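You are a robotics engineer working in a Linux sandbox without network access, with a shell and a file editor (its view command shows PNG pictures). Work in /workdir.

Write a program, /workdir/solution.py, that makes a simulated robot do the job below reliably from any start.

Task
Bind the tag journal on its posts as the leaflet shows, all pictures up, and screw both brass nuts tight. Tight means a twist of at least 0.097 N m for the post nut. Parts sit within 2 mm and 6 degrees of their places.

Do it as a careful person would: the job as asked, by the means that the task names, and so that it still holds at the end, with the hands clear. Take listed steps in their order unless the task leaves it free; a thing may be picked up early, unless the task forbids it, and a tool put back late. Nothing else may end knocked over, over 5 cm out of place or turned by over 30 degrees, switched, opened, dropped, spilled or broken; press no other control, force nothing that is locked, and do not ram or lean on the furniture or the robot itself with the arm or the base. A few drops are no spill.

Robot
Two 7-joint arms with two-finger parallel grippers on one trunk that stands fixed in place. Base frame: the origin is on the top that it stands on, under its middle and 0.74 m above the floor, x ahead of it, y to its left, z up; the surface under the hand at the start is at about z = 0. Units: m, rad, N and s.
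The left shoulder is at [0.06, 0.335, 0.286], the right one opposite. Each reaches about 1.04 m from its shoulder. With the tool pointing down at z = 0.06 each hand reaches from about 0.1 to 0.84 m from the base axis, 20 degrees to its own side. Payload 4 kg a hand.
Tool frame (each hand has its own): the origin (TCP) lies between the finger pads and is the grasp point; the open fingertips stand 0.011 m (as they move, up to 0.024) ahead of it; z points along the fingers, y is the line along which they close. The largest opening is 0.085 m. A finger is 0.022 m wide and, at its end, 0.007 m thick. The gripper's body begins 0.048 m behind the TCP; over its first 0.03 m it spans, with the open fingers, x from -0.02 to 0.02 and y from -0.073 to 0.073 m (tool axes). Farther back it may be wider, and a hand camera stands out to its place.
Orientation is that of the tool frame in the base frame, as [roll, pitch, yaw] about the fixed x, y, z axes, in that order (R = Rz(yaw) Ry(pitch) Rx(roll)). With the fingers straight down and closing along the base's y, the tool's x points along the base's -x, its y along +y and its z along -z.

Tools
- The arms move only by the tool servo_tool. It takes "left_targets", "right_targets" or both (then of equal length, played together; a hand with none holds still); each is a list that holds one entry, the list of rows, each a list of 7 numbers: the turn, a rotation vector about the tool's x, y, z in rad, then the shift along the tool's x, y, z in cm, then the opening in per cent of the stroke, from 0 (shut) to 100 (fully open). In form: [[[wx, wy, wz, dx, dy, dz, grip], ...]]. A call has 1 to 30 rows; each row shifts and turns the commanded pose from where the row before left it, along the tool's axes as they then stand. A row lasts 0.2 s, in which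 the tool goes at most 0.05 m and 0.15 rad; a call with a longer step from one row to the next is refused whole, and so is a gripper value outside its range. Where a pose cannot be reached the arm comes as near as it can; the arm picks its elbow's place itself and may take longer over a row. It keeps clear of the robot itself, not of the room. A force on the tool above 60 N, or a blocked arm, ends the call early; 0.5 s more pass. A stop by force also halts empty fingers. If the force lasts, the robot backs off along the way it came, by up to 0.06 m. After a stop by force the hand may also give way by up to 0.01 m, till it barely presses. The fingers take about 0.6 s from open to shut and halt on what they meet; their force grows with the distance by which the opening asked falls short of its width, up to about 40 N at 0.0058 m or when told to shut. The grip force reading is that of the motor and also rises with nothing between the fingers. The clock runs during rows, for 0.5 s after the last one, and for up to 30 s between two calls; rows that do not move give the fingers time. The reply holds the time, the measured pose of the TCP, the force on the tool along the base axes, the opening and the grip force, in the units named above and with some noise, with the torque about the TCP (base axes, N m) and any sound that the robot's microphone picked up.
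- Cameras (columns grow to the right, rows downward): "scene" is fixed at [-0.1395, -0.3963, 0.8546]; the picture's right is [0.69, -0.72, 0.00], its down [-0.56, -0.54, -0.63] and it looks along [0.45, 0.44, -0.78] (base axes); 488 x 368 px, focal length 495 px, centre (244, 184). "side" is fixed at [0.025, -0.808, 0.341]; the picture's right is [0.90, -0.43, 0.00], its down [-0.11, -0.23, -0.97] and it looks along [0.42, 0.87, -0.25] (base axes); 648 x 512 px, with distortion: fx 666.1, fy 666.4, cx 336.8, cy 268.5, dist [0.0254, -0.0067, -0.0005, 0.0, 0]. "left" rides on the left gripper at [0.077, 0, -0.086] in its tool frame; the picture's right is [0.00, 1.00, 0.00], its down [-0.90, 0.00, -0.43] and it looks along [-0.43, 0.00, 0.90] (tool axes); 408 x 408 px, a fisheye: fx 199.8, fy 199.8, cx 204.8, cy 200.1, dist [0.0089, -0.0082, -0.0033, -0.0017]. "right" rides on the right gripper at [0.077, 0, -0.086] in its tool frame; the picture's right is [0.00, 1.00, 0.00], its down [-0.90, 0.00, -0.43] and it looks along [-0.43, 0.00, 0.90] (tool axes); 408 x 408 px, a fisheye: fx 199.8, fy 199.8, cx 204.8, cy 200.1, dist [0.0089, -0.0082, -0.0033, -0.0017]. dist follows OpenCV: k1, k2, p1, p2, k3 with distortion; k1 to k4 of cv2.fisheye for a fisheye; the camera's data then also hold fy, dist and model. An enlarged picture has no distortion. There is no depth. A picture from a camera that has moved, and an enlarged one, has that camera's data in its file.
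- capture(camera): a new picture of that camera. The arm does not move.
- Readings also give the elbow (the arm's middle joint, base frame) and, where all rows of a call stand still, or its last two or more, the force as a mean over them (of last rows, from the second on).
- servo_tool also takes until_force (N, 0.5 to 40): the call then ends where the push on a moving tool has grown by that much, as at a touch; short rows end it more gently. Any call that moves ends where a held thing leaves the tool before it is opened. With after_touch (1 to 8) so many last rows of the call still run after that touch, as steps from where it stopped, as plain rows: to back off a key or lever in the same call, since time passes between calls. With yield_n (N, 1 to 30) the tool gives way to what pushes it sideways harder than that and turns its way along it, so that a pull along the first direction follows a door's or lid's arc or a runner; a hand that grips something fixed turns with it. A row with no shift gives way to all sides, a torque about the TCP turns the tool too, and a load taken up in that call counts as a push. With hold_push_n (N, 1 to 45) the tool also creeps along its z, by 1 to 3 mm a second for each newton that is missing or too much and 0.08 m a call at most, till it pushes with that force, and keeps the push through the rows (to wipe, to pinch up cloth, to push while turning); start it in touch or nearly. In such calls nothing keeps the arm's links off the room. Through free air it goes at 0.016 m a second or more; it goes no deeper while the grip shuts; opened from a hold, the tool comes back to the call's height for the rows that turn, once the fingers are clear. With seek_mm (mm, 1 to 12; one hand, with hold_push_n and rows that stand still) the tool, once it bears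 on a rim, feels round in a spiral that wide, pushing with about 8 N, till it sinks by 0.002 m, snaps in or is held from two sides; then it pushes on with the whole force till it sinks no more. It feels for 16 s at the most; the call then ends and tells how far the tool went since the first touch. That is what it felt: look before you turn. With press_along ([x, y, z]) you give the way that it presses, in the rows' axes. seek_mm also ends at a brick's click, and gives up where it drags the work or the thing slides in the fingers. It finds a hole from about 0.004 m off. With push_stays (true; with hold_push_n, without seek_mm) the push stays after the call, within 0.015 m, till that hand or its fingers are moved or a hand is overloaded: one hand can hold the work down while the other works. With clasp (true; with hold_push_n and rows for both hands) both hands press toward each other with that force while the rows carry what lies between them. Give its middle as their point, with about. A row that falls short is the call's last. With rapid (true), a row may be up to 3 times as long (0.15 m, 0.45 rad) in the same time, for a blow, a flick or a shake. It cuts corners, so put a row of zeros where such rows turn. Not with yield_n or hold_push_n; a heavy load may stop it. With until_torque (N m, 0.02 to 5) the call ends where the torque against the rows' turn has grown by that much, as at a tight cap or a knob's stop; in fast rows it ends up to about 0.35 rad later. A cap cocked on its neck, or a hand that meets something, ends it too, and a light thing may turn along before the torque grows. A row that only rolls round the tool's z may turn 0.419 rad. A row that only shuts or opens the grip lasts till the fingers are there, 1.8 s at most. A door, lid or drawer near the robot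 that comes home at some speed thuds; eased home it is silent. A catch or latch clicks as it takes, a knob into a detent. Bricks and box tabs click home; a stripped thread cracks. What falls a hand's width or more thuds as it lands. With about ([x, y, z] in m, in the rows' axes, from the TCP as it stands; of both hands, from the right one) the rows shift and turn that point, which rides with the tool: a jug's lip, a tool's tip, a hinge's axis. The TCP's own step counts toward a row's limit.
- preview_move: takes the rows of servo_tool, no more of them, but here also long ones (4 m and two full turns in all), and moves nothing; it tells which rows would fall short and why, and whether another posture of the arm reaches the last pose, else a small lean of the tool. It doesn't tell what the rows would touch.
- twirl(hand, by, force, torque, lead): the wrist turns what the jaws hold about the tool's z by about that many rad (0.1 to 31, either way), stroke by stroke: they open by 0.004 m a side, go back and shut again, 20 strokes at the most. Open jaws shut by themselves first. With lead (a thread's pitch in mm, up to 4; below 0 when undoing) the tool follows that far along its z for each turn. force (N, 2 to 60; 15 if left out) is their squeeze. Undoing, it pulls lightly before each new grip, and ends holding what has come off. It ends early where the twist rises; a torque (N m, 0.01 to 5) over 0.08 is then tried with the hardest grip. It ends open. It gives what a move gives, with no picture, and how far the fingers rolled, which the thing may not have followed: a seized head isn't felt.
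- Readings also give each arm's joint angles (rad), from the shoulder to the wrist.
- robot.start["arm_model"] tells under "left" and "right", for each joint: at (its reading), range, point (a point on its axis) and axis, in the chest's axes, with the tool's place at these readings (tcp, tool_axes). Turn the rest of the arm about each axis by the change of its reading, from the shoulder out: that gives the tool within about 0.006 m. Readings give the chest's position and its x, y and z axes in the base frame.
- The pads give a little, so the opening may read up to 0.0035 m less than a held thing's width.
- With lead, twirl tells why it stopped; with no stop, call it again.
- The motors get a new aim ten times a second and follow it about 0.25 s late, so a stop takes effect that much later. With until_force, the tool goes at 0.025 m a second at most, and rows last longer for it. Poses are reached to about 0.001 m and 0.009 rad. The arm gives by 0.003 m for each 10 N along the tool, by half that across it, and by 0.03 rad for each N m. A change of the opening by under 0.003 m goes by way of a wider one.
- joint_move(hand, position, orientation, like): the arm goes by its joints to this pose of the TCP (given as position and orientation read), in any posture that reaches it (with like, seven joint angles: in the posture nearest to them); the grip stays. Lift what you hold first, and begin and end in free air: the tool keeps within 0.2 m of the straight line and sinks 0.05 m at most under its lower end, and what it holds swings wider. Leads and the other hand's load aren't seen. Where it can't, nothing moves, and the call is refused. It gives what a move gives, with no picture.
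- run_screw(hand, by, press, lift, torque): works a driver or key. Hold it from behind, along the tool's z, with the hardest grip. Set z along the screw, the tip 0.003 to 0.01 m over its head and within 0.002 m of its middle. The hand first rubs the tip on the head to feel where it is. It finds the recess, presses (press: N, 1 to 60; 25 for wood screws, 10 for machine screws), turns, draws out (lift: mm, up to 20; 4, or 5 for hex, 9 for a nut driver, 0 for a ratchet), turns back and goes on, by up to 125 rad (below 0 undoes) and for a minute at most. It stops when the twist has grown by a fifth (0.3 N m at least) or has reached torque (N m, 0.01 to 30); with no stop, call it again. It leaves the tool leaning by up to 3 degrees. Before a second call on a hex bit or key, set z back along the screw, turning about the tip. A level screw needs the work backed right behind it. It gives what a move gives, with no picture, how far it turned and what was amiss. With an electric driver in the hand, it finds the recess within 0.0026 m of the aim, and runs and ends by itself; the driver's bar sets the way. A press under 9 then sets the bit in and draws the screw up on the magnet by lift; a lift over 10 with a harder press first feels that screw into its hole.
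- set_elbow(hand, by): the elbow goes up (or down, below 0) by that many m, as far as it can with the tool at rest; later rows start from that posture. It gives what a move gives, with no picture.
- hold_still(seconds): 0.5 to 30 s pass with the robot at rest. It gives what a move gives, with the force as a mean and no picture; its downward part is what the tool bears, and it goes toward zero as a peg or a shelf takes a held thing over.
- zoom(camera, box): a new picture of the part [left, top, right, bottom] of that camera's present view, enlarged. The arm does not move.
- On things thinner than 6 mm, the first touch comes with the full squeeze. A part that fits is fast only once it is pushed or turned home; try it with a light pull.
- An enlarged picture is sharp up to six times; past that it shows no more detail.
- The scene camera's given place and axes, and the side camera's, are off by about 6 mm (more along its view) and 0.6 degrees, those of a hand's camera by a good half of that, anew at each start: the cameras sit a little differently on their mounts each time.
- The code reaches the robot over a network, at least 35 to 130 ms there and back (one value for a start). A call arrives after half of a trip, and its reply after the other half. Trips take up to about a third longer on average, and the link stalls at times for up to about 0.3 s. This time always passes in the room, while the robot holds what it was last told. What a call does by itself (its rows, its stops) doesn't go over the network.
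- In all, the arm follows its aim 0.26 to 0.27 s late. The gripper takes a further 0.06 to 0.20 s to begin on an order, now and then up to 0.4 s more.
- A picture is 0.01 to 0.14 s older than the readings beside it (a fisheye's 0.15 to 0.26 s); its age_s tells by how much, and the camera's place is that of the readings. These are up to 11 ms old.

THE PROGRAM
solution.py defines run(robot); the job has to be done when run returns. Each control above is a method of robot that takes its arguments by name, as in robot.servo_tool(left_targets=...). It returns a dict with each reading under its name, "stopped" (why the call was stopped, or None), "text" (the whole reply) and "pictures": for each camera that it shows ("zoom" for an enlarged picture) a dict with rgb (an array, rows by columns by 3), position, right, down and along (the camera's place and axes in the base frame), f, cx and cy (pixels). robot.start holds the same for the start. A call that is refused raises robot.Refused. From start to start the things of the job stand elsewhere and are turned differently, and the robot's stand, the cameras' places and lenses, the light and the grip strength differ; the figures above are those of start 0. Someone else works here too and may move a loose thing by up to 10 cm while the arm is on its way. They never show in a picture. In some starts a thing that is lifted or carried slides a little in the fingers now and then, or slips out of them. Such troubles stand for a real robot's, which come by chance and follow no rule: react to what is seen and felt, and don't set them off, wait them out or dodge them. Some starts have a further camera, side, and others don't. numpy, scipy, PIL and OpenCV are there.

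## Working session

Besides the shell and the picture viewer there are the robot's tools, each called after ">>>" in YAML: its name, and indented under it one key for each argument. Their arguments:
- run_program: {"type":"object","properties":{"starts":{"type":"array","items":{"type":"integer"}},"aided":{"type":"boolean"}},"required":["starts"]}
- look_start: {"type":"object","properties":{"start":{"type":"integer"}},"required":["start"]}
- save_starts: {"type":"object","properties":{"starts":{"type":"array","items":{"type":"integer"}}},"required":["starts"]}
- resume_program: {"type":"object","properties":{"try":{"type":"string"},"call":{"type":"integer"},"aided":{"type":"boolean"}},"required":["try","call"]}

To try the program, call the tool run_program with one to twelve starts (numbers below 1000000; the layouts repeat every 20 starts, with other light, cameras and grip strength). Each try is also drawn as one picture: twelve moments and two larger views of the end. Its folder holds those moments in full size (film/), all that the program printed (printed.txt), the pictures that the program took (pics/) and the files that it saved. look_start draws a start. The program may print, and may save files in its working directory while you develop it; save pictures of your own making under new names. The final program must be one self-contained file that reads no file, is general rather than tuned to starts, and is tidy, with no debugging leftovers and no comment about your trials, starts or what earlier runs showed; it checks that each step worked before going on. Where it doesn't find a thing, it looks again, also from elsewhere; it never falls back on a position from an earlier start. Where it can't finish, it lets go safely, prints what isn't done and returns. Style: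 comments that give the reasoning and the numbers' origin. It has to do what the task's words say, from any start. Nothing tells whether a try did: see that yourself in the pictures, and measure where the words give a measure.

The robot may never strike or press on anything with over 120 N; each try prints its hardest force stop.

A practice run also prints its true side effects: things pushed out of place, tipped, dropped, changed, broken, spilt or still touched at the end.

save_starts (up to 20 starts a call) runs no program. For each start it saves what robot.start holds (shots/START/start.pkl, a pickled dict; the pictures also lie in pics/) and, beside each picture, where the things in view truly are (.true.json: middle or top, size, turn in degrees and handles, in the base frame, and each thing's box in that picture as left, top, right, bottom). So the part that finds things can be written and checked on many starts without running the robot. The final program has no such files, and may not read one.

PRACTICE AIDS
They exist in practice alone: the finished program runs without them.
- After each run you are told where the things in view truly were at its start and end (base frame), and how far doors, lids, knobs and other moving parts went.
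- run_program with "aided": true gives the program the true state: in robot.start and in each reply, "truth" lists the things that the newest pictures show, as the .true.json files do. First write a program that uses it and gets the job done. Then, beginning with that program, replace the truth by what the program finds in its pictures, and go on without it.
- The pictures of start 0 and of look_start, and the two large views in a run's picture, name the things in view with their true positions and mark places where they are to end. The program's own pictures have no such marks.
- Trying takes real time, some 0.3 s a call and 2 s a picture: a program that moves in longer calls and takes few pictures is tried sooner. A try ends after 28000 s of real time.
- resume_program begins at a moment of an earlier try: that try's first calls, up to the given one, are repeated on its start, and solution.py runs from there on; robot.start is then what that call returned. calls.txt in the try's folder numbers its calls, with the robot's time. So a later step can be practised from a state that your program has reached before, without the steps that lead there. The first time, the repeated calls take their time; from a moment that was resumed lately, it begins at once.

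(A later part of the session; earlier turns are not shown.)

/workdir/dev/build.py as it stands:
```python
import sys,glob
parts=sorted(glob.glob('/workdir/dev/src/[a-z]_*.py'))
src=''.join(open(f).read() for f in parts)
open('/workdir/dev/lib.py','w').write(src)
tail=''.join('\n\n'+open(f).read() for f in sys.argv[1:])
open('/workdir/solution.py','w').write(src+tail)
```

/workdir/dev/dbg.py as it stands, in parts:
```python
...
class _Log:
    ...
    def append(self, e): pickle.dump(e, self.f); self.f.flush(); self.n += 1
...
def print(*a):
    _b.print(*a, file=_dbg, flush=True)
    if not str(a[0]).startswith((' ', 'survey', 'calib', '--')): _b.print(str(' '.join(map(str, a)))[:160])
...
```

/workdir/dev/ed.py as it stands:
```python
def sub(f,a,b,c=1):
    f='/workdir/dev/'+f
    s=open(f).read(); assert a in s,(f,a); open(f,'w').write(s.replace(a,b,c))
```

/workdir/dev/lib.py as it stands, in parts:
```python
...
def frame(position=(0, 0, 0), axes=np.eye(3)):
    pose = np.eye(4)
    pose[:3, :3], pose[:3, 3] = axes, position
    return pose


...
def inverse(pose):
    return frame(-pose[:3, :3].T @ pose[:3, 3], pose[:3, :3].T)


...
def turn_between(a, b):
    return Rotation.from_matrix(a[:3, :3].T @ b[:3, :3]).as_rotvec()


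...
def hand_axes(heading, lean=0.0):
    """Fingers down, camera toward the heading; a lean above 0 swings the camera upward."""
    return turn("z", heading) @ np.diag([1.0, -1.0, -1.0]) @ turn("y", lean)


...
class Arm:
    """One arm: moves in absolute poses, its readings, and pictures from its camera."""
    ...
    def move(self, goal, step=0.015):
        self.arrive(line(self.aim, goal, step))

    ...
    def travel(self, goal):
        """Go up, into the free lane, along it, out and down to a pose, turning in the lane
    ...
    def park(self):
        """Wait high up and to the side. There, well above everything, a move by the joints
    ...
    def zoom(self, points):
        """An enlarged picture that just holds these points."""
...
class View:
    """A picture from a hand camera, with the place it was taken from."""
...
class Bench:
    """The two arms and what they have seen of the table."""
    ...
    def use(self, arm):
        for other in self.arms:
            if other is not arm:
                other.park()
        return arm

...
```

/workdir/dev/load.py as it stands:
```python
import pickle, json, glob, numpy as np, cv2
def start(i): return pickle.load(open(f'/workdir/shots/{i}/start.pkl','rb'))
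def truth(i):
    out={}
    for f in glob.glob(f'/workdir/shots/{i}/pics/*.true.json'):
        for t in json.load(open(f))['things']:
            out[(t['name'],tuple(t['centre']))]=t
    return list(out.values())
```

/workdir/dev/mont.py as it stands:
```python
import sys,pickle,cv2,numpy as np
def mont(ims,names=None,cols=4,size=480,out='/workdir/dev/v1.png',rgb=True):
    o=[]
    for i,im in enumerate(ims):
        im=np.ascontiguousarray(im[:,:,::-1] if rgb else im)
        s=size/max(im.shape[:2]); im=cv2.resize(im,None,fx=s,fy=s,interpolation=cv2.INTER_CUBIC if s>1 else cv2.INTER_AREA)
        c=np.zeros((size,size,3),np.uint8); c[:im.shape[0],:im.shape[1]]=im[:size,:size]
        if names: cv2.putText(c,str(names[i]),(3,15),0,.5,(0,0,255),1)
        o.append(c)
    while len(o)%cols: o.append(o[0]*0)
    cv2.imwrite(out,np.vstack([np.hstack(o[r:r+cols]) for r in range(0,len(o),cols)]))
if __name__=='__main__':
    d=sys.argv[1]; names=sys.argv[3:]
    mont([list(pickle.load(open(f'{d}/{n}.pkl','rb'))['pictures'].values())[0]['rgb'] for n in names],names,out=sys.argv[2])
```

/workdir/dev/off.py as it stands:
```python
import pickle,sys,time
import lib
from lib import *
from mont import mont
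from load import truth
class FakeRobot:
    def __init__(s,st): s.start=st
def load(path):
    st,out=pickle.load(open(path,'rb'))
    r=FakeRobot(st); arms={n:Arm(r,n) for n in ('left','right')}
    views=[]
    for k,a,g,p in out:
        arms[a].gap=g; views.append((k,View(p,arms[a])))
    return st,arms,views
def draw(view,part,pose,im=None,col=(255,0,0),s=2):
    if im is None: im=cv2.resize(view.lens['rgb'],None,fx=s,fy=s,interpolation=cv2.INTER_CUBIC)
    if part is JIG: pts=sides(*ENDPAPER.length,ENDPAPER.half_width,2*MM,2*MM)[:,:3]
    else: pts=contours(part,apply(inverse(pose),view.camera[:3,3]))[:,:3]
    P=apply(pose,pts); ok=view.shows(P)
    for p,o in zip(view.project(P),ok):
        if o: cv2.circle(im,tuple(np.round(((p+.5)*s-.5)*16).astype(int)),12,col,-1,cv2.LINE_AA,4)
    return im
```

```bash
cd /workdir/dev; cat > p2.py <<'E'
import sys,glob,pickle
from off import *
for f in sorted(glob.glob('../runs/03[23]*/log.pkl')):
    st=pickle.load(open(f,'rb')); r=FakeRobot(st); o=[]
    for n in ('left','right'):
        a=Arm(r,n); v=View(a.lens,a); rel=inverse(frame(st[n+'_position'],Rotation.from_euler('xyz',st[n+'_orientation']).as_matrix()))@v.given
        o.append(((a.offset*1e3).round(1).tolist(), (rel[:3,3]*1e3).round(1).tolist(), round(a.lens['f'],1)))
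    print(f.split('/')[2],o, np.round(st['chest position'],4) if 'chest position' in st else [k for k in st if 'chest' in k])
E
python3 p2.py
```

```text
032_start101 [([0.0, -0.5, 0.4], [76.7, 0.5, -85.7], 199.8), ([0.6, 0.5, -0.5], [77.4, -0.6, -86.5], 199.8)] [-1.000e-04 -1.000e-04  2.858e-01]
032_start103 [([-0.9, 0.1, 0.8], [75.9, -0.3, -85.2], 199.8), ([0.5, -0.7, -0.8], [77.3, 0.5, -86.8], 199.8)] [-0.000e+00 -1.000e-04  2.859e-01]
032_start80 [([0.4, -0.1, 0.1], [77.3, 0.3, -85.8], 199.8), ([-0.2, 0.7, -0.7], [76.7, -0.5, -86.6], 199.8)] [-0.000e+00 -1.000e-04  2.857e-01]
032_start82 [([-0.5, -0.4, 0.4], [76.3, 0.5, -85.6], 199.8), ([0.5, 0.2, -0.5], [77.3, -0.2, -86.5], 199.8)] [-0.000e+00 -1.000e-04  2.858e-01]
032_start84 [([0.5, 0.4, 0.3], [77.3, -0.4, -85.7], 199.8), ([-0.5, 0.2, -0.5], [76.4, -0.3, -86.4], 199.8)] [ 1.00e-04 -1.00e-04  2.86e-01]
032_start85 [([-0.8, 0.3, 0.4], [75.9, -0.2, -85.7], 199.8), ([1.4, -0.2, -0.1], [78.2, 0.2, -86.1], 199.8)] [-1.000e-04  3.000e-04  2.859e-01]
032_start88 [([0.2, 0.6, 0.6], [77.1, -0.8, -85.3], 199.8), ([-0.2, -0.5, -0.9], [76.7, 0.2, -86.8], 199.8)] [-2.000e-04 -0.000e+00  2.858e-01]
032_start91 [([0.2, 0.5, 0.5], [77.0, -0.3, -85.5], 199.8), ([-0.4, -0.4, -0.5], [76.5, 0.4, -86.4], 199.8)] [-0.000e+00 -1.000e-04  2.859e-01]
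032_start92 [([-0.7, 0.2, 0.4], [76.3, -0.3, -85.4], 199.8), ([0.0, -0.5, -0.4], [76.9, 0.4, -86.4], 199.8)] [0.     0.     0.2857]
032_start94 [([-0.5, -0.5, 0.3], [76.3, 0.7, -85.7], 199.8), ([0.6, 0.2, -0.4], [77.3, -0.0, -86.5], 199.8)] [ 0.000e+00 -2.000e-04  2.858e-01]
032_start95 [([0.3, -0.5, 0.1], [77.0, 0.6, -86.0], 199.8), ([-0.1, 0.5, -0.6], [76.7, -0.5, -86.6], 199.8)] [-0.000e+00 -2.000e-04  2.857e-01]
032_start99 [([-0.5, 0.1, 0.4], [76.4, -0.2, -85.5], 199.8), ([0.3, -0.6, -0.7], [77.2, 0.5, -86.6], 199.8)] [ 3.00e-04 -1.00e-04  2.86e-01]
033_start103 [([-0.9, 0.1, 0.8], [75.9, -0.3, -85.2], 199.8), ([0.5, -0.7, -0.8], [77.3, 0.5, -86.8], 199.8)] [-0.000e+00 -1.000e-04  2.859e-01]
033_start104 [([-0.4, -0.7, 0.3], [76.5, 0.7, -85.6], 199.8), ([0.1, 0.5, -0.8], [77.1, -0.5, -86.7], 199.8)] [-1.000e-04  2.000e-04  2.858e-01]
033_start105 [([0.1, -0.5, 0.4], [76.9, 0.4, -85.7], 199.8), ([-0.0, 0.3, -0.7], [76.9, -0.5, -86.6], 199.8)] [1.000e-04 3.000e-04 2.859e-01]
033_start106 [([-0.4, 0.0, 0.7], [76.2, 0.1, -85.5], 199.8), ([0.6, -0.2, -0.6], [77.3, 0.3, -86.7], 199.8)] [0.     0.     0.2857]
033_start107 [([0.6, -0.0, 0.6], [77.4, 0.2, -85.5], 199.8), ([-0.7, 0.3, -0.6], [76.1, -0.0, -86.7], 199.8)] [-0.      0.      0.2857]
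033_start108 [([-0.1, -0.9, 0.4], [76.9, 0.9, -85.4], 199.8), ([0.0, 0.3, -0.7], [76.9, -0.4, -86.6], 199.8)] [0.000e+00 1.000e-04 2.858e-01]
033_start109 [([0.2, -0.7, 0.5], [77.0, 0.7, -85.5], 199.8), ([0.0, 0.8, -0.7], [76.9, -0.8, -86.6], 199.8)] [2.000e-04 1.000e-04 2.859e-01]
033_start114 [([-2.7, -0.7, 5.7], [74.2, 1.0, -80.2], 199.8), ([0.3, 0.4, -0.9], [77.2, -0.2, -86.8], 199.8)] [-0.000e+00 -1.000e-04  2.857e-01]
033_start34 [([0.2, -0.7, 0.7], [76.9, 0.8, -85.4], 199.8), ([0.5, 0.6, -0.5], [77.2, -0.6, -86.6], 199.8)] [-1.000e-04 -0.000e+00  2.858e-01]
033_start80 [([0.4, -0.1, 0.1], [77.3, 0.3, -85.8], 199.8), ([-0.2, 0.7, -0.7], [76.7, -0.5, -86.6], 199.8)] [-0.000e+00 -1.000e-04  2.857e-01]
033_start84 [([0.5, 0.4, 0.3], [77.3, -0.4, -85.7], 199.8), ([-0.5, 0.2, -0.5], [76.4, -0.3, -86.4], 199.8)] [ 1.00e-04 -1.00e-04  2.86e-01]
033_start88 [([0.2, 0.6, 0.6], [77.1, -0.8, -85.3], 199.8), ([-0.2, -0.5, -0.9], [76.7, 0.2, -86.8], 199.8)] [-2.000e-04 -0.000e+00  2.858e-01]
```

View /workdir/runs/033_start114/film/07_320s.png

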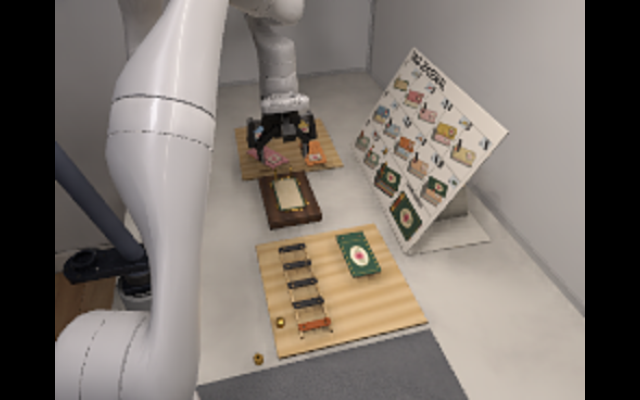

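```bash
cd /workdir/dev; cat > t_off.py <<'E'
def run(robot):
    bench = Bench(robot)
    for arm in bench.arms: arm.move(frame([0.36, arm.aim[1, 3], 0.36], arm.aim[:3, :3]), 0.04)
    for arm in sorted(bench.arms, key=lambda arm: -arm.side * arm.aim[1, 3]): arm.park()
    for arm in bench.arms:
        for heading, lean, y in ((0, 0, .1), (1.57, 0, .1), (-1.57, 0, .1), (1.57, .3, .1), (0, 0, -.1)):
            bench.use(arm).travel(frame([0.33, y * arm.side, 0.2], hand_axes(heading, lean)))
            r = robot.zoom(camera=arm.name, box=[150, 150, 250, 250]); v = View(r["pictures"]["zoom"], arm)
            tcp = frame(r[arm.name + "_position"], Rotation.from_euler("xyz", r[arm.name + "_orientation"]).as_matrix())
            print(arm.name, heading, lean, y, 'base', np.round((tcp - v.tool)[:3, 3] * 1e3, 2), 'turn', np.round(turn_between(v.tool, tcp) * 1e3, 1))
    print(r[arm.name + "_position"], r[arm.name + "_orientation"], r["pictures"]["zoom"]["position"], r["pictures"]["zoom"]["right"])
E
python3 build.py t_off.py
```

```text
(no output)
```

>>> run_program:
  starts: [114,85]

```text
start 114: the program crashed; ended at 35 s after 9 calls; force stops 0; side effects: none; picture: runs/034_start114/film.png
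truly, at the start (base frame, m): page block middle [0.27, 0.363, 0.019], turned -92.0 degrees; spacer strip middle [0.27, 0.032, 0.018], turned -90.0 degrees; page block middle [0.398, 0.503, 0.019], turned -92.0 degrees; spacer strip middle [0.27, -0.014, 0.018], turned -90.0 degrees; page block middle [0.274, 0.507, 0.019], turned -92.0 degrees; spacer strip middle [0.27, -0.06, 0.018], turned -90.0 degrees; page block middle [0.394, 0.359, 0.019], turned -92.0 degrees; spacer strip middle [0.27, -0.106, 0.018], turned -90.0 degrees; front cover middle [0.392, -0.015, 0.018], turned -90.0 degrees; leather strip middle [0.27, -0.152, 0.018], turned -90.0 degrees; post nut middle [0.215, -0.131, 0.015], turned 84.0 degrees; post nut middle [0.17, -0.184, 0.007], turned -22.0 degrees; spacer board middle [0.33, -0.06, 0.008], turned -90.0 degrees; back cover middle [0.295, 0.195, 0.048], turned -90.0 degrees; leaflet middle [0.592, 0.174, 0.133], turned -93.0 degrees; page board middle [0.334, 0.433, 0.008], turned -92.0 degrees
truly, at the end (base frame, m): page block middle [0.27, 0.363, 0.019], turned -92.0 degrees; spacer strip middle [0.27, 0.032, 0.018], turned -90.0 degrees; page block middle [0.398, 0.503, 0.019], turned -92.0 degrees; spacer strip middle [0.27, -0.014, 0.018], turned -90.0 degrees; page block middle [0.274, 0.507, 0.019], turned -92.0 degrees; spacer strip middle [0.27, -0.06, 0.018], turned -90.0 degrees; page block middle [0.394, 0.359, 0.019], turned -92.0 degrees; spacer strip middle [0.27, -0.106, 0.018], turned -90.0 degrees; front cover middle [0.392, -0.015, 0.018], turned -90.0 degrees; leather strip middle [0.27, -0.152, 0.018], turned -90.0 degrees; post nut middle [0.215, -0.131, 0.015], turned 84.0 degrees; post nut middle [0.17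, -0.184, 0.007], turned -22.0 degrees; spacer board middle [0.33, -0.06, 0.008], turned -90.0 degrees; back cover middle [0.295, 0.195, 0.048], turned -90.0 degrees; page board middle [0.334, 0.433, 0.008], turned -92.0 degrees; binding jig middle [0.295, 0.195, 0.014], turned -90.0 degrees
Traceback (most recent call last):
  File "solution.py", line 1558, in run
    tcp = frame(r[arm.name + "_position"], Rotation.from_euler("xyz", r[arm.name + "_orientation"]).as_matrix())
                ~^^^^^^^^^^^^^^^^^^^^^^^^
KeyError: 'right_position'

start 85: the program crashed; ended at 35 s after 9 calls; force stops 0; side effects: none; picture: runs/034_start85/film.png
truly, at the start (base frame, m): page block middle [0.262, 0.275, 0.019], turned -91.0 degrees; spacer strip middle [0.27, -0.068, 0.018], turned -90.0 degrees; page block middle [0.389, 0.417, 0.019], turned -91.0 degrees; spacer strip middle [0.27, -0.114, 0.018], turned -90.0 degrees; page block middle [0.265, 0.419, 0.019], turned -91.0 degrees; spacer strip middle [0.27, -0.16, 0.018], turned -90.0 degrees; page block middle [0.386, 0.273, 0.019], turned -91.0 degrees; spacer strip middle [0.27, -0.206, 0.018], turned -90.0 degrees; front cover middle [0.392, -0.115, 0.018], turned -90.0 degrees; leather strip middle [0.27, -0.252, 0.018], turned -90.0 degrees; post nut middle [0.192, -0.258, 0.007], turned -97.0 degrees; post nut middle [0.359, -0.247, 0.015], turned 157.0 degrees; leaflet middle [0.596, 0.163, 0.133], turned -90.0 degrees; page board middle [0.326, 0.346, 0.008], turned -91.0 degrees; spacer board middle [0.33, -0.16, 0.008], turned -90.0 degrees; back cover middle [0.295, 0.095, 0.048], turned -90.0 degrees
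truly, at the end (base frame, m): page block middle [0.262, 0.275, 0.019], turned -91.0 degrees; spacer strip middle [0.27, -0.068, 0.018], turned -90.0 degrees; page block middle [0.389, 0.417, 0.019], turned -91.0 degrees; spacer strip middle [0.27, -0.114, 0.018], turned -90.0 degrees; page block middle [0.265, 0.419, 0.019], turned -91.0 degrees; spacer strip middle [0.27, -0.16, 0.018], turned -90.0 degrees; page block middle [0.386, 0.273, 0.019], turned -91.0 degrees; spacer strip middle [0.27, -0.206, 0.018], turned -90.0 degrees; front cover middle [0.392, -0.115, 0.018], turned -90.0 degrees; leather strip middle [0.27, -0.252, 0.018], turned -90.0 degrees; post nut middle [0.192, -0.258, 0.007], turned -97.0 degrees; post nut middle [0.359, -0.247, 0.015], turned 157.0 degrees; spacer board middle [0.33, -0.16, 0.008], turned -90.0 degrees; back cover middle [0.295, 0.095, 0.048], turned -90.0 degrees; binding jig middle [0.295, 0.095, 0.014], turned -90.0 degrees; page board middle [0.326, 0.346, 0.008], turned -91.0 degrees
Traceback (most recent call last):
  File "solution.py", line 1558, in run
    tcp = frame(r[arm.name + "_position"], Rotation.from_euler("xyz", r[arm.name + "_orientation"]).as_matrix())
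                ~^^^^^^^^^^^^^^^^^^^^^^^^
KeyError: 'right_position'
```

```bash
cd /workdir/dev; python3 - <<'E'
from ed import sub
sub('t_off.py','''r = robot.zoom(camera=arm.name, box=[150, 150, 250, 250]); v = View(r["pictures"]["zoom"], arm)''','''r = robot.hold_still(seconds=1); z = robot.zoom(camera=arm.name, box=[150, 150, 250, 250]); v = View(z["pictures"]["zoom"], arm)''')
sub('t_off.py','''r["pictures"]["zoom"]["position"], r["pictures"]["zoom"]["right"])''','''z["pictures"]["zoom"]["position"], z["pictures"]["zoom"]["right"])''')
E
python3 build.py t_off.py
```

```text
(no output)
```

>>> run_program:
  starts: [114,85]

```text
start 114: the program ran to its end; ended at 136 s after 45 calls; force stops 0; side effects: none; picture: runs/035_start114/film.png
truly, at the start (base frame, m): page block middle [0.27, 0.363, 0.019], turned -92.0 degrees; spacer strip middle [0.27, 0.032, 0.018], turned -90.0 degrees; page block middle [0.398, 0.503, 0.019], turned -92.0 degrees; spacer strip middle [0.27, -0.014, 0.018], turned -90.0 degrees; page block middle [0.274, 0.507, 0.019], turned -92.0 degrees; spacer strip middle [0.27, -0.06, 0.018], turned -90.0 degrees; page block middle [0.394, 0.359, 0.019], turned -92.0 degrees; spacer strip middle [0.27, -0.106, 0.018], turned -90.0 degrees; front cover middle [0.392, -0.015, 0.018], turned -90.0 degrees; leather strip middle [0.27, -0.152, 0.018], turned -90.0 degrees; post nut middle [0.215, -0.131, 0.015], turned 84.0 degrees; post nut middle [0.17, -0.184, 0.007], turned -22.0 degrees; spacer board middle [0.33, -0.06, 0.008], turned -90.0 degrees; back cover middle [0.295, 0.195, 0.048], turned -90.0 degrees; leaflet middle [0.592, 0.174, 0.133], turned -93.0 degrees; page board middle [0.334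, 0.433, 0.008], turned -92.0 degrees
truly, at the end (base frame, m): page block middle [0.27, 0.363, 0.019], turned -92.0 degrees; spacer strip middle [0.27, 0.032, 0.018], turned -90.0 degrees; page block middle [0.398, 0.503, 0.019], turned -92.0 degrees; spacer strip middle [0.27, -0.014, 0.018], turned -90.0 degrees; page block middle [0.274, 0.507, 0.019], turned -92.0 degrees; spacer strip middle [0.27, -0.06, 0.018], turned -90.0 degrees; page block middle [0.394, 0.359, 0.019], turned -92.0 degrees; spacer strip middle [0.27, -0.106, 0.018], turned -90.0 degrees; front cover middle [0.392, -0.015, 0.018], turned -90.0 degrees; leather strip middle [0.27, -0.152, 0.018], turned -90.0 degrees; post nut middle [0.215, -0.131, 0.015], turned 84.0 degrees; post nut middle [0.17, -0.184, 0.007], turned -22.0 degrees; spacer board middle [0.33, -0.06, 0.008], turned -90.0 degrees; back cover middle [0.295, 0.195, 0.048], turned -90.0 degrees; binding jig middle [0.295, 0.195, 0.014], turned -90.0 degrees; leaflet middle [0.592, 0.174, 0.133], turned -93.0 degrees
right 0 0 0.1 base [ 0.18  0.38 -0.49] turn [ 2.  -0.2 -1.4]
right 1.57 0 0.1 base [ 0.12  0.6  -0.72] turn [ 0.5  1.7 -1.8]
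right -1.57 0 0.1 base [ 0.14  0.5  -0.49] turn [-2.  -0.9 -1.9]
right 1.57 0.3 0.1 base [ 0.36  0.43 -0.77] turn [ 0.8  1.6 -0.5]
right 0 0 -0.1 base [-0.03  0.44 -0.61] turn [ 1.8 -0.8 -1. ]
left 0 0 0.1 base [ 2.1  -0.35  5.7 ] turn [ 1.5 -2.  -0.2]
left 1.57 0 0.1 base [-0.37  2.14  5.41] turn [1.2 1.1 0.1]
left -1.57 0 0.1 base [-0.23 -2.96  5.95] turn [-0.5 -0.3 -1.3]
left 1.57 0.3 0.1 base [-0.47  0.41  6.35] turn [ 0.8  1.3 -0.3]
left 0 0 -0.1 base [ 2.29 -0.84  5.77] turn [ 1.2 -1.5 -0.5]
[0.3267, -0.1007, 0.2061] [-3.138, -0.002, 0.0] [ 0.4009 -0.1001  0.2866] [-5.0e-04 -1.0e+00 -2.4e-03]

start 85: the program ran to its end; ended at 138 s after 46 calls; force stops 0; side effects: none; picture: runs/035_start85/film.png
truly, at the start (base frame, m): page block middle [0.262, 0.275, 0.019], turned -91.0 degrees; spacer strip middle [0.27, -0.068, 0.018], turned -90.0 degrees; page block middle [0.389, 0.417, 0.019], turned -91.0 degrees; spacer strip middle [0.27, -0.114, 0.018], turned -90.0 degrees; page block middle [0.265, 0.419, 0.019], turned -91.0 degrees; spacer strip middle [0.27, -0.16, 0.018], turned -90.0 degrees; page block middle [0.386, 0.273, 0.019], turned -91.0 degrees; spacer strip middle [0.27, -0.206, 0.018], turned -90.0 degrees; front cover middle [0.392, -0.115, 0.018], turned -90.0 degrees; leather strip middle [0.27, -0.252, 0.018], turned -90.0 degrees; post nut middle [0.192, -0.258, 0.007], turned -97.0 degrees; post nut middle [0.359, -0.247, 0.015], turned 157.0 degrees; leaflet middle [0.596, 0.163, 0.133], turned -90.0 degrees; page board middle [0.326, 0.346, 0.008], turned -91.0 degrees; spacer board middle [0.33, -0.16, 0.008], turned -90.0 degrees; back cover middle [0.295, 0.095, 0.048], turned -90.0 degrees
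truly, at the end (base frame, m): page block middle [0.262, 0.275, 0.019], turned -91.0 degrees; spacer strip middle [0.27, -0.068, 0.018], turned -90.0 degrees; page block middle [0.389, 0.417, 0.019], turned -91.0 degrees; spacer strip middle [0.27, -0.114, 0.018], turned -90.0 degrees; page block middle [0.265, 0.419, 0.019], turned -91.0 degrees; spacer strip middle [0.27, -0.16, 0.018], turned -90.0 degrees; page block middle [0.386, 0.273, 0.019], turned -91.0 degrees; spacer strip middle [0.27, -0.206, 0.018], turned -90.0 degrees; front cover middle [0.392, -0.115, 0.018], turned -90.0 degrees; leather strip middle [0.27, -0.252, 0.018], turned -90.0 degrees; post nut middle [0.192, -0.258, 0.007], turned -97.0 degrees; post nut middle [0.359, -0.247, 0.015], turned 157.0 degrees; spacer board middle [0.33, -0.16, 0.008], turned -90.0 degrees; back cover middle [0.295, 0.095, 0.048], turned -90.0 degrees; binding jig middle [0.295, 0.095, 0.014], turned -90.0 degrees; leaflet middle [0.596, 0.163, 0.133], turned -90.0 degrees
right 0 0 0.1 base [-1.02 -0.12  0.04] turn [0.2 0.1 0.4]
right 1.57 0 0.1 base [-0.05 -1.86 -0.19] turn [0.8 2.1 1.2]
right -1.57 0 0.1 base [0.37 0.52 0.13] turn [-0.1 -0.1 -0.1]
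right 1.57 0.3 0.1 base [ 0.19 -1.27 -0.31] turn [0.4 2.5 0.6]
right 0 0 -0.1 base [-1.19 -0.37 -0.04] turn [ 1.4 -0.4  0.9]
left 0 0 0.1 base [-0.17  0.39  0.55] turn [0.5 0.  1.1]
left 1.57 0 0.1 base [-0.69  0.19  0.62] turn [ 0.3  1.  -0.2]
left -1.57 0 0.1 base [-0.53  0.64  0.72] turn [-0.2 -0.8  0.4]
left 1.57 0.3 0.1 base [-0.63  0.4   0.41] turn [-0.1  2.2  1.1]
left 0 0 -0.1 base [-0.48  0.56  0.46] turn [ 2.  -0.1  0.5]
[0.3285, -0.1006, 0.2003] [-3.138, -0.002, 0.002] [ 0.4056 -0.1011  0.286 ] [ 0.0025 -1.     -0.0016]
```

```bash
cd /workdir/dev; cat > p3.py <<'E'
import sys,glob,pickle,numpy as np
D={}
for f in sorted(glob.glob('../runs/033*/log.pkl'))[:8]:
    h=open(f,'rb'); st=pickle.load(h); prev=None
    while h.peek(1):
        e=pickle.load(h); p=np.array(e['lens']['position']); key=(e['arm'],e['lens']['f'],e['lens']['cx'])
        if prev and prev[0][0]==key[0] and prev[0]!=key and np.linalg.norm(p-prev[1])<.003 and e['gap']==prev[2]: D.setdefault(e['kind'],[]).append((p-prev[1])*1e3)
        prev=(key,p,e['gap'])
for k,d in D.items(): d=np.array(d); print(k,len(d),'mean',d.mean(0).round(2),'std',d.std(0).round(2),'max',abs(d).max(0).round(2))
E
python3 p3.py; cd ../runs; grep -n -E "^Trouble|^--" 033_start88/debug.txt | cut -c1-150
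```

```text
tile 174 mean [ 0. -0. -0.] std [0.02 0.01 0.03] max [0.1 0.1 0.1]
locate 157 mean [-0.01  0.    0.02] std [0.13 0.06 0.2 ] max [1.6 0.5 1.5]
nut 1 mean [-0.8 -1.7  0.2] std [0. 0. 0.] max [0.8 1.7 0.2]
4:-- pink page block False 135.1
19:-- spacer strip False 192.1
34:-- yellow page block False 241.3
47:-- spacer strip False 258.0
73:-- blue page block False 372.2
123:Trouble (step 6, the blue page block): the blue page block did not go on the posts
128:-- blue page block True 542.3
144:-- spacer strip False 610.6
162:-- orange page block False 620.9
180:-- spacer strip False 620.9
199:-- front cover False 620.9
212:-- leather strip False 620.9
250:Trouble (screw on the first nut): a post has no nut
256:Trouble (screw on the first nut): a post has no nut
269:Trouble (screw on the first nut): a post has no nut
287:Trouble (screw on the first nut): no loose nut was found within reach
319:Trouble (screw on the first nut): the right arm fell short of its goal
339:Trouble (screw on the first nut): a post has no nut
357:Trouble (screw on the first nut): a post has no nut
382:Trouble (screw on the first nut): a post has no nut
```

View /workdir/runs/033_start88/film.png

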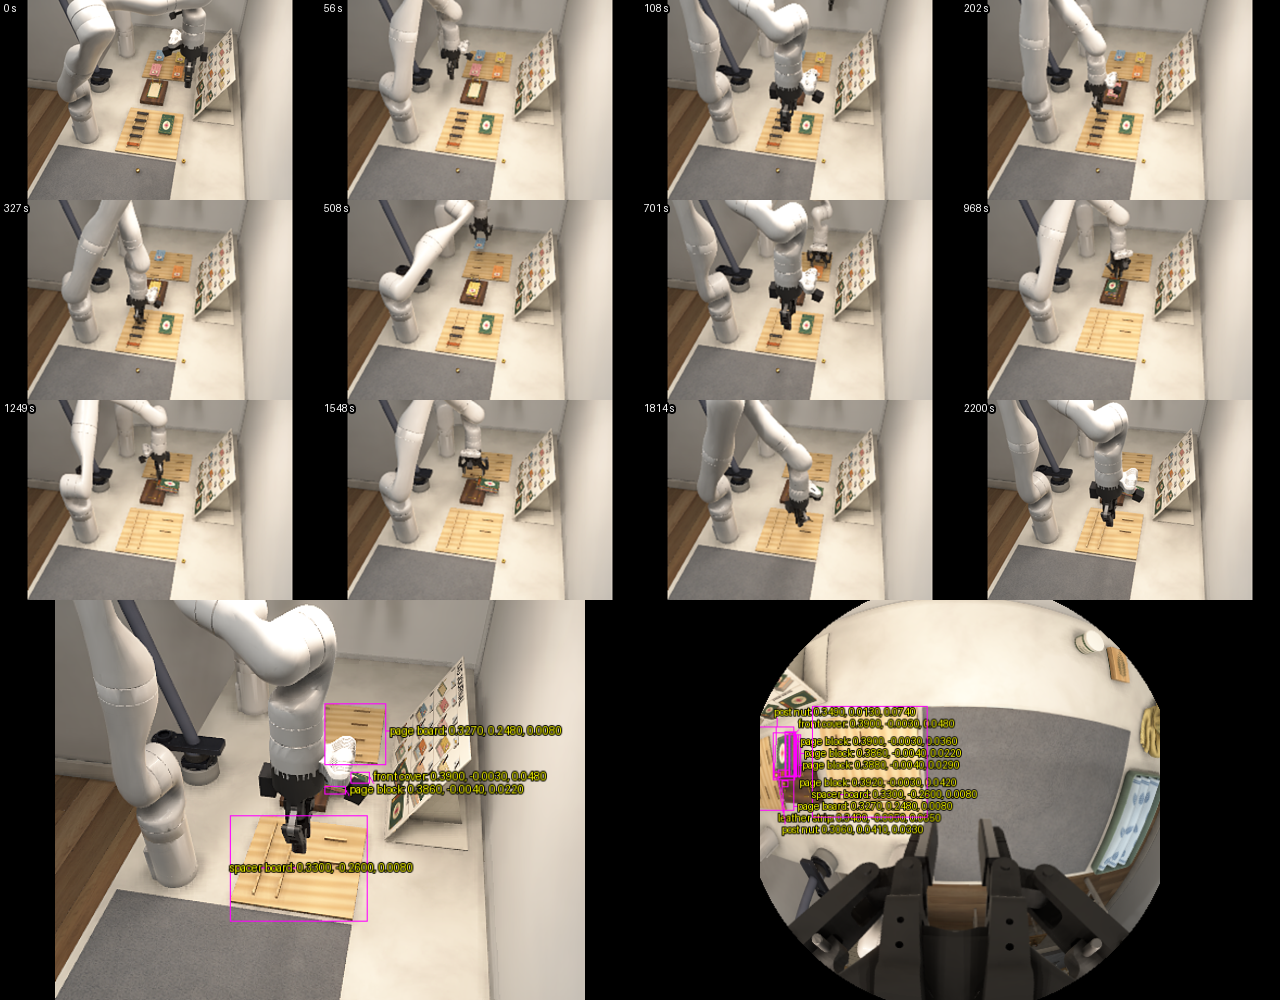

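```bash
cd /workdir/runs; sed -n '226,286p' 033_start88/debug.txt | cut -c1-250
```

```text
  fit#119+1 right front  q=0.82 [291.0, 43.3, 61.2] rpy [-0.0, -0.1, -91.7] | d [0.5, -0.9, 1.0] rpy [-0.0, -0.1, 0.0]
survey () leaflet [495.6, 49.5, -0.0] rpy [0.0, -0.0, 1.6]
  nut#132 right guess [325.4, -459.3, 19.0] -> ([319.1, -468.6, 9.8], 0, [0.0, 0.0, 1.0]) [0.92] [0, 0]
    right [('until_force', 5)] stop=None at [318.8, -468.6, 44.1] aim-err [-0.3, -0.0, -0.3] goal [319.1, -468.6, 44.4] F [ 0.5 -0.1 -0.5] gap 0.0269
    right [('until_force', 3)] stop=None at [319.2, -469.1, 32.1] aim-err [0.1, -0.5, 0.3] goal [319.1, -468.6, 31.8] F [-0.1 -0.1  0.1] gap 0.0269
    gap asked 0.0000 got 0.0146 F [ 0.02  0.07 -0.03] at [319.2, -469.1, 32.2] aim-err [0.1, -0.5, -0.2]
    picked t=925.6 cost 0.06 [319.1, -468.6, 32.4] rpy [180.0, 0.0, -30.0] grip force 39.2
    right [] stop=None at [307.3, 42.8, 110.6] aim-err [-1.9, -0.1, -0.7] goal [309.2, 42.9, 111.3] F [ 0.16  0.06 -0.27] gap 0.0146
  jig#134 score 0.75 d [0.8, 1.9, 0.0] rpy [0.0, -0.0, 1.1]
  heldnut#134 q=0.75 [308.0, 42.5, 88.6] d [0.4, -0.1, 0.4]
    right [('until_force', 2)] stop=3 (right hand): TOUCH at [306.9, 43.1, 100.9] aim-err [-1.6, 0.1, 0.0] goal [308.5, 43.0, 92.9] F [-0.5  0.1  0.5] gap 0.0146
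    right [] stop=None at [306.9, 42.5, 99.3] aim-err [-1.6, -0.5, 0.1] goal [308.5, 43.0, 99.2] F [-1.1 -1.2  2.5] gap 0.0146
    wiggle [1.5, 0.0, 0.0] -> [306.9, 42.5, 99.3] F [-1.1 -1.2  2.5]
    right [('until_force', 2)] stop=3 (right hand): TOUCH at [307.0, 42.7, 99.3] aim-err [-1.5, -0.3, 0.0] goal [308.5, 43.0, 92.9] F [-0.2  0.5  0.7] gap 0.0146
    right [] stop=None at [307.6, 43.0, 99.3] aim-err [-0.9, -0.0, 1.7] goal [308.5, 43.0, 97.6] F [0.6 0.8 5.5] gap 0.0146
    wiggle [0.6, 1.6, 0.0] -> [307.6, 43.0, 99.3] F [0.6 0.8 5.5]
    right [('until_force', 2)] stop=3 (right hand): TOUCH at [307.5, 42.8, 99.4] aim-err [-1.0, -0.2, 0.0] goal [308.5, 43.0, 92.9] F [0.1 0.3 1.3] gap 0.0146
    right [] stop=None at [307.4, 43.5, 99.4] aim-err [-1.1, 0.5, 1.7] goal [308.5, 43.0, 97.7] F [0.8 0.8 4.7] gap 0.0146
    wiggle [-1.5, 1.4, 0.0] -> [307.4, 43.5, 99.4] F [0.8 0.8 4.7]
    right [('until_force', 2)] stop=2 (right hand): TOUCH at [307.5, 43.5, 99.4] aim-err [-1.0, 0.5, 0.0] goal [308.5, 43.0, 92.9] F [0.2 1.  1.8] gap 0.0146
    right [('hold_push_n', 3)] stop=None at [306.9, 42.9, 98.8] aim-err [-0.9, -0.4, -0.6] goal [307.9, 43.3, 99.4] F [-0.6 -0.6  4.3] gap 0.0146
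    gap asked 0.0246 got 0.0249 F [0.18 0.04 0.04] at [306.8, 42.9, 98.8] aim-err [-0.1, 0.0, 0.0]
  postnut#135 q=0.31 [306.7, 44.0, 64.8] d [-0.9, -0.2, -4.7]
  fit#137+1 right front  q=0.77 [287.1, 41.4, 60.3] rpy [-0.0, -0.0, -92.3] | d [2.0, -3.8, 0.1] rpy [-0.0, -0.0, -0.6]
Trouble (screw on the first nut): a post has no nut
    right [] stop=None at [382.1, -479.6, 339.1] aim-err [2.1, 0.4, -0.9] goal [380.0, -480.0, 340.0] F [ 0.06 -0.13  0.46] gap 0.085
survey (1,) leaflet [495.6, 49.5, -0.0] rpy [0.0, -0.0, 1.6]
  postnut#150 q=0.70 [306.8, 43.9, 75.6] d [1.0, 0.5, 1.6]
  postnut#152 q=0.70 [307.2, 44.0, 76.3] d [1.3, 0.7, 2.2]
  fit#154+1 right front  q=0.79 [287.2, 41.6, 60.3] rpy [-0.0, 0.0, -92.1] | d [-0.3, 0.1, 0.0] rpy [-0.0, 0.0, 0.1]
Trouble (screw on the first nut): a post has no nut
survey (2,) leaflet [495.6, 49.5, -0.0] rpy [0.0, -0.0, 1.6]
  postnut#167 q=0.69 [306.5, 43.6, 74.9] d [0.6, 0.3, 1.0]
  postnut#169 q=0.66 [306.9, 43.8, 75.9] d [1.1, 0.4, 1.7]
  fit#171+1 right front  q=0.77 [287.2, 41.7, 60.3] rpy [-0.0, -0.0, -92.1] | d [-0.0, -0.1, 0.1] rpy [-0.0, -0.0, 0.0]
    right [('until_force', 3)] stop=None at [307.1, 43.7, 98.3] aim-err [0.2, -0.1, -0.1] goal [306.9, 43.8, 98.5] F [ 0.3 -0.1  0. ] gap 0.0268
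    twirl 31 0.11 -> False [307.4, 44.8, 97.5] |fingers rolled: 16.406|strokes: 6
  postnut#172 q=0.71 [307.8, 44.5, 73.7] d [0.9, 0.2, 1.0]
  fit#174 front cover NO COLOUR at [287.2, 41.7, 60.2] rpy [0.0, 0.0, -92.1]
    right [('until_force', 3)] stop=None at [307.7, 44.2, 95.9] aim-err [-0.0, -0.3, -0.4] goal [307.8, 44.5, 96.3] F [-0.5  0.4  0.6] gap 0.0263
    twirl 31 0.11 -> False [308.7, 44.6, 94.4] |fingers rolled: 16.406|strokes: 6
  postnut#175 q=0.66 [316.5, 44.2, 74.3] d [2.2, 1.1, 3.9]
  fit#177 front cover NO COLOUR at [287.2, 41.7, 60.2] rpy [0.0, 0.0, -92.1]
Trouble (screw on the first nut): a post has no nut
survey (3,) leaflet [495.6, 49.5, -0.0] rpy [0.0, -0.0, 1.6]
  postnut#190 q=0.57 [317.1, 44.4, 75.4] d [2.6, 1.5, 4.7]
  fit#192 front cover NO COLOUR at [287.2, 41.7, 60.2] rpy [0.0, 0.0, -92.1]
  nut#193 right guess [379.5, -247.4, 19.0] -> None [] None
  nut#195 right guess [413.5, -247.4, 19.0] -> None [] None
  nut#197 right guess [297.8, 36.1, 34.0] -> None [0.35, 0.34, 0.38, 0.34, 0.43, 0.26, 0.32, 0.28, 0.36, 0.68, 0.41, 0.46, 0.36, 0.33, 0.4, 0.41, 0.43, 0.46] None
  nut#199 right guess [267.5, 34.6, 34.0] -> None [0.31, 0.36, 0.33, 0.43, 0.38, 0.34, 0.33, 0.32, 0.32] None
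  nut#201 left guess [267.5, -45.4, 34.0] -> None [0.3, 0.48, 0.31, 0.31, 0.32, 0.35, 0.33, 0.32, 0.34, 0.34, 0.43, 0.28, 0.4, 0.38, 0.38, 0.32, 0.34, 0.29] None
  nut#203 right guess [313.8, 56.1, 34.0] -> None [0.31, 0.29, 0.29, 0.42, 0.23, 0.3, 0.27, 0.29, 0.28, 0.66, 0.45, 0.48, 0.56, 0.35, 0.47, 0.53, 0.48, 0.41] None
  nut#205 left guess [311.9, -70.2, 34.0] -> None [0.38, 0.32, 0.31, 0.29, 0.32, 0.29, 0.33, 0.34, 0.26, 0.36, 0.42, 0.28, 0.45, 0.35, 0.36, 0.28, 0.32, 0.38] None
  nut#207 left guess [329.9, -52.2, 34.0] -> None [0.3, 0.46, 0.27, 0.41, 0.3, 0.29, 0.3, 0.29, 0.29] None
  nut#209 right guess [321.8, 46.1, 73.2] -> None [0.32, 0.32, 0.34, 0.4, 0.4, 0.34, 0.3, 0.27, 0.3, 0.57, 0.34, 0.25, 0.36, 0.47, 0.46, 0.46, 0.39, 0.33] None
  nut#211 right guess [297.5, 20.6, 73.2] -> None [0.67, 0.44, 0.38, 0.42, 0.31, 0.42, 0.37, 0.41, 0.3, 0.66, 0.43, 0.39, 0.34, 0.45, 0.41, 0.33, 0.51, 0.36] None
  nut#213 right guess [319.5, 6.6, 73.2] -> None [0.66, 0.32, 0.34, 0.43, 0.34, 0.37, 0.37, 0.36, 0.34] None
  nut#215 right guess [297.8, 50.1, 73.2] -> None [0.52, 0.43, 0.49, 0.42, 0.42, 0.36, 0.5, 0.43, 0.34, 0.52, 0.41, 0.43, 0.51, 0.43, 0.45, 0.39, 0.42, 0.31] None
  nut#217 left guess [295.5, -47.4, 73.2] -> None [] None
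  nut#219 right guess [317.8, 66.1, 73.2] -> None [0.35, 0.41, 0.29, 0.38, 0.38, 0.42, 0.26, 0.38, 0.43, 0.34, 0.36, 0.29, 0.49, 0.43, 0.26, 0.31, 0.44, 0.33] None
```

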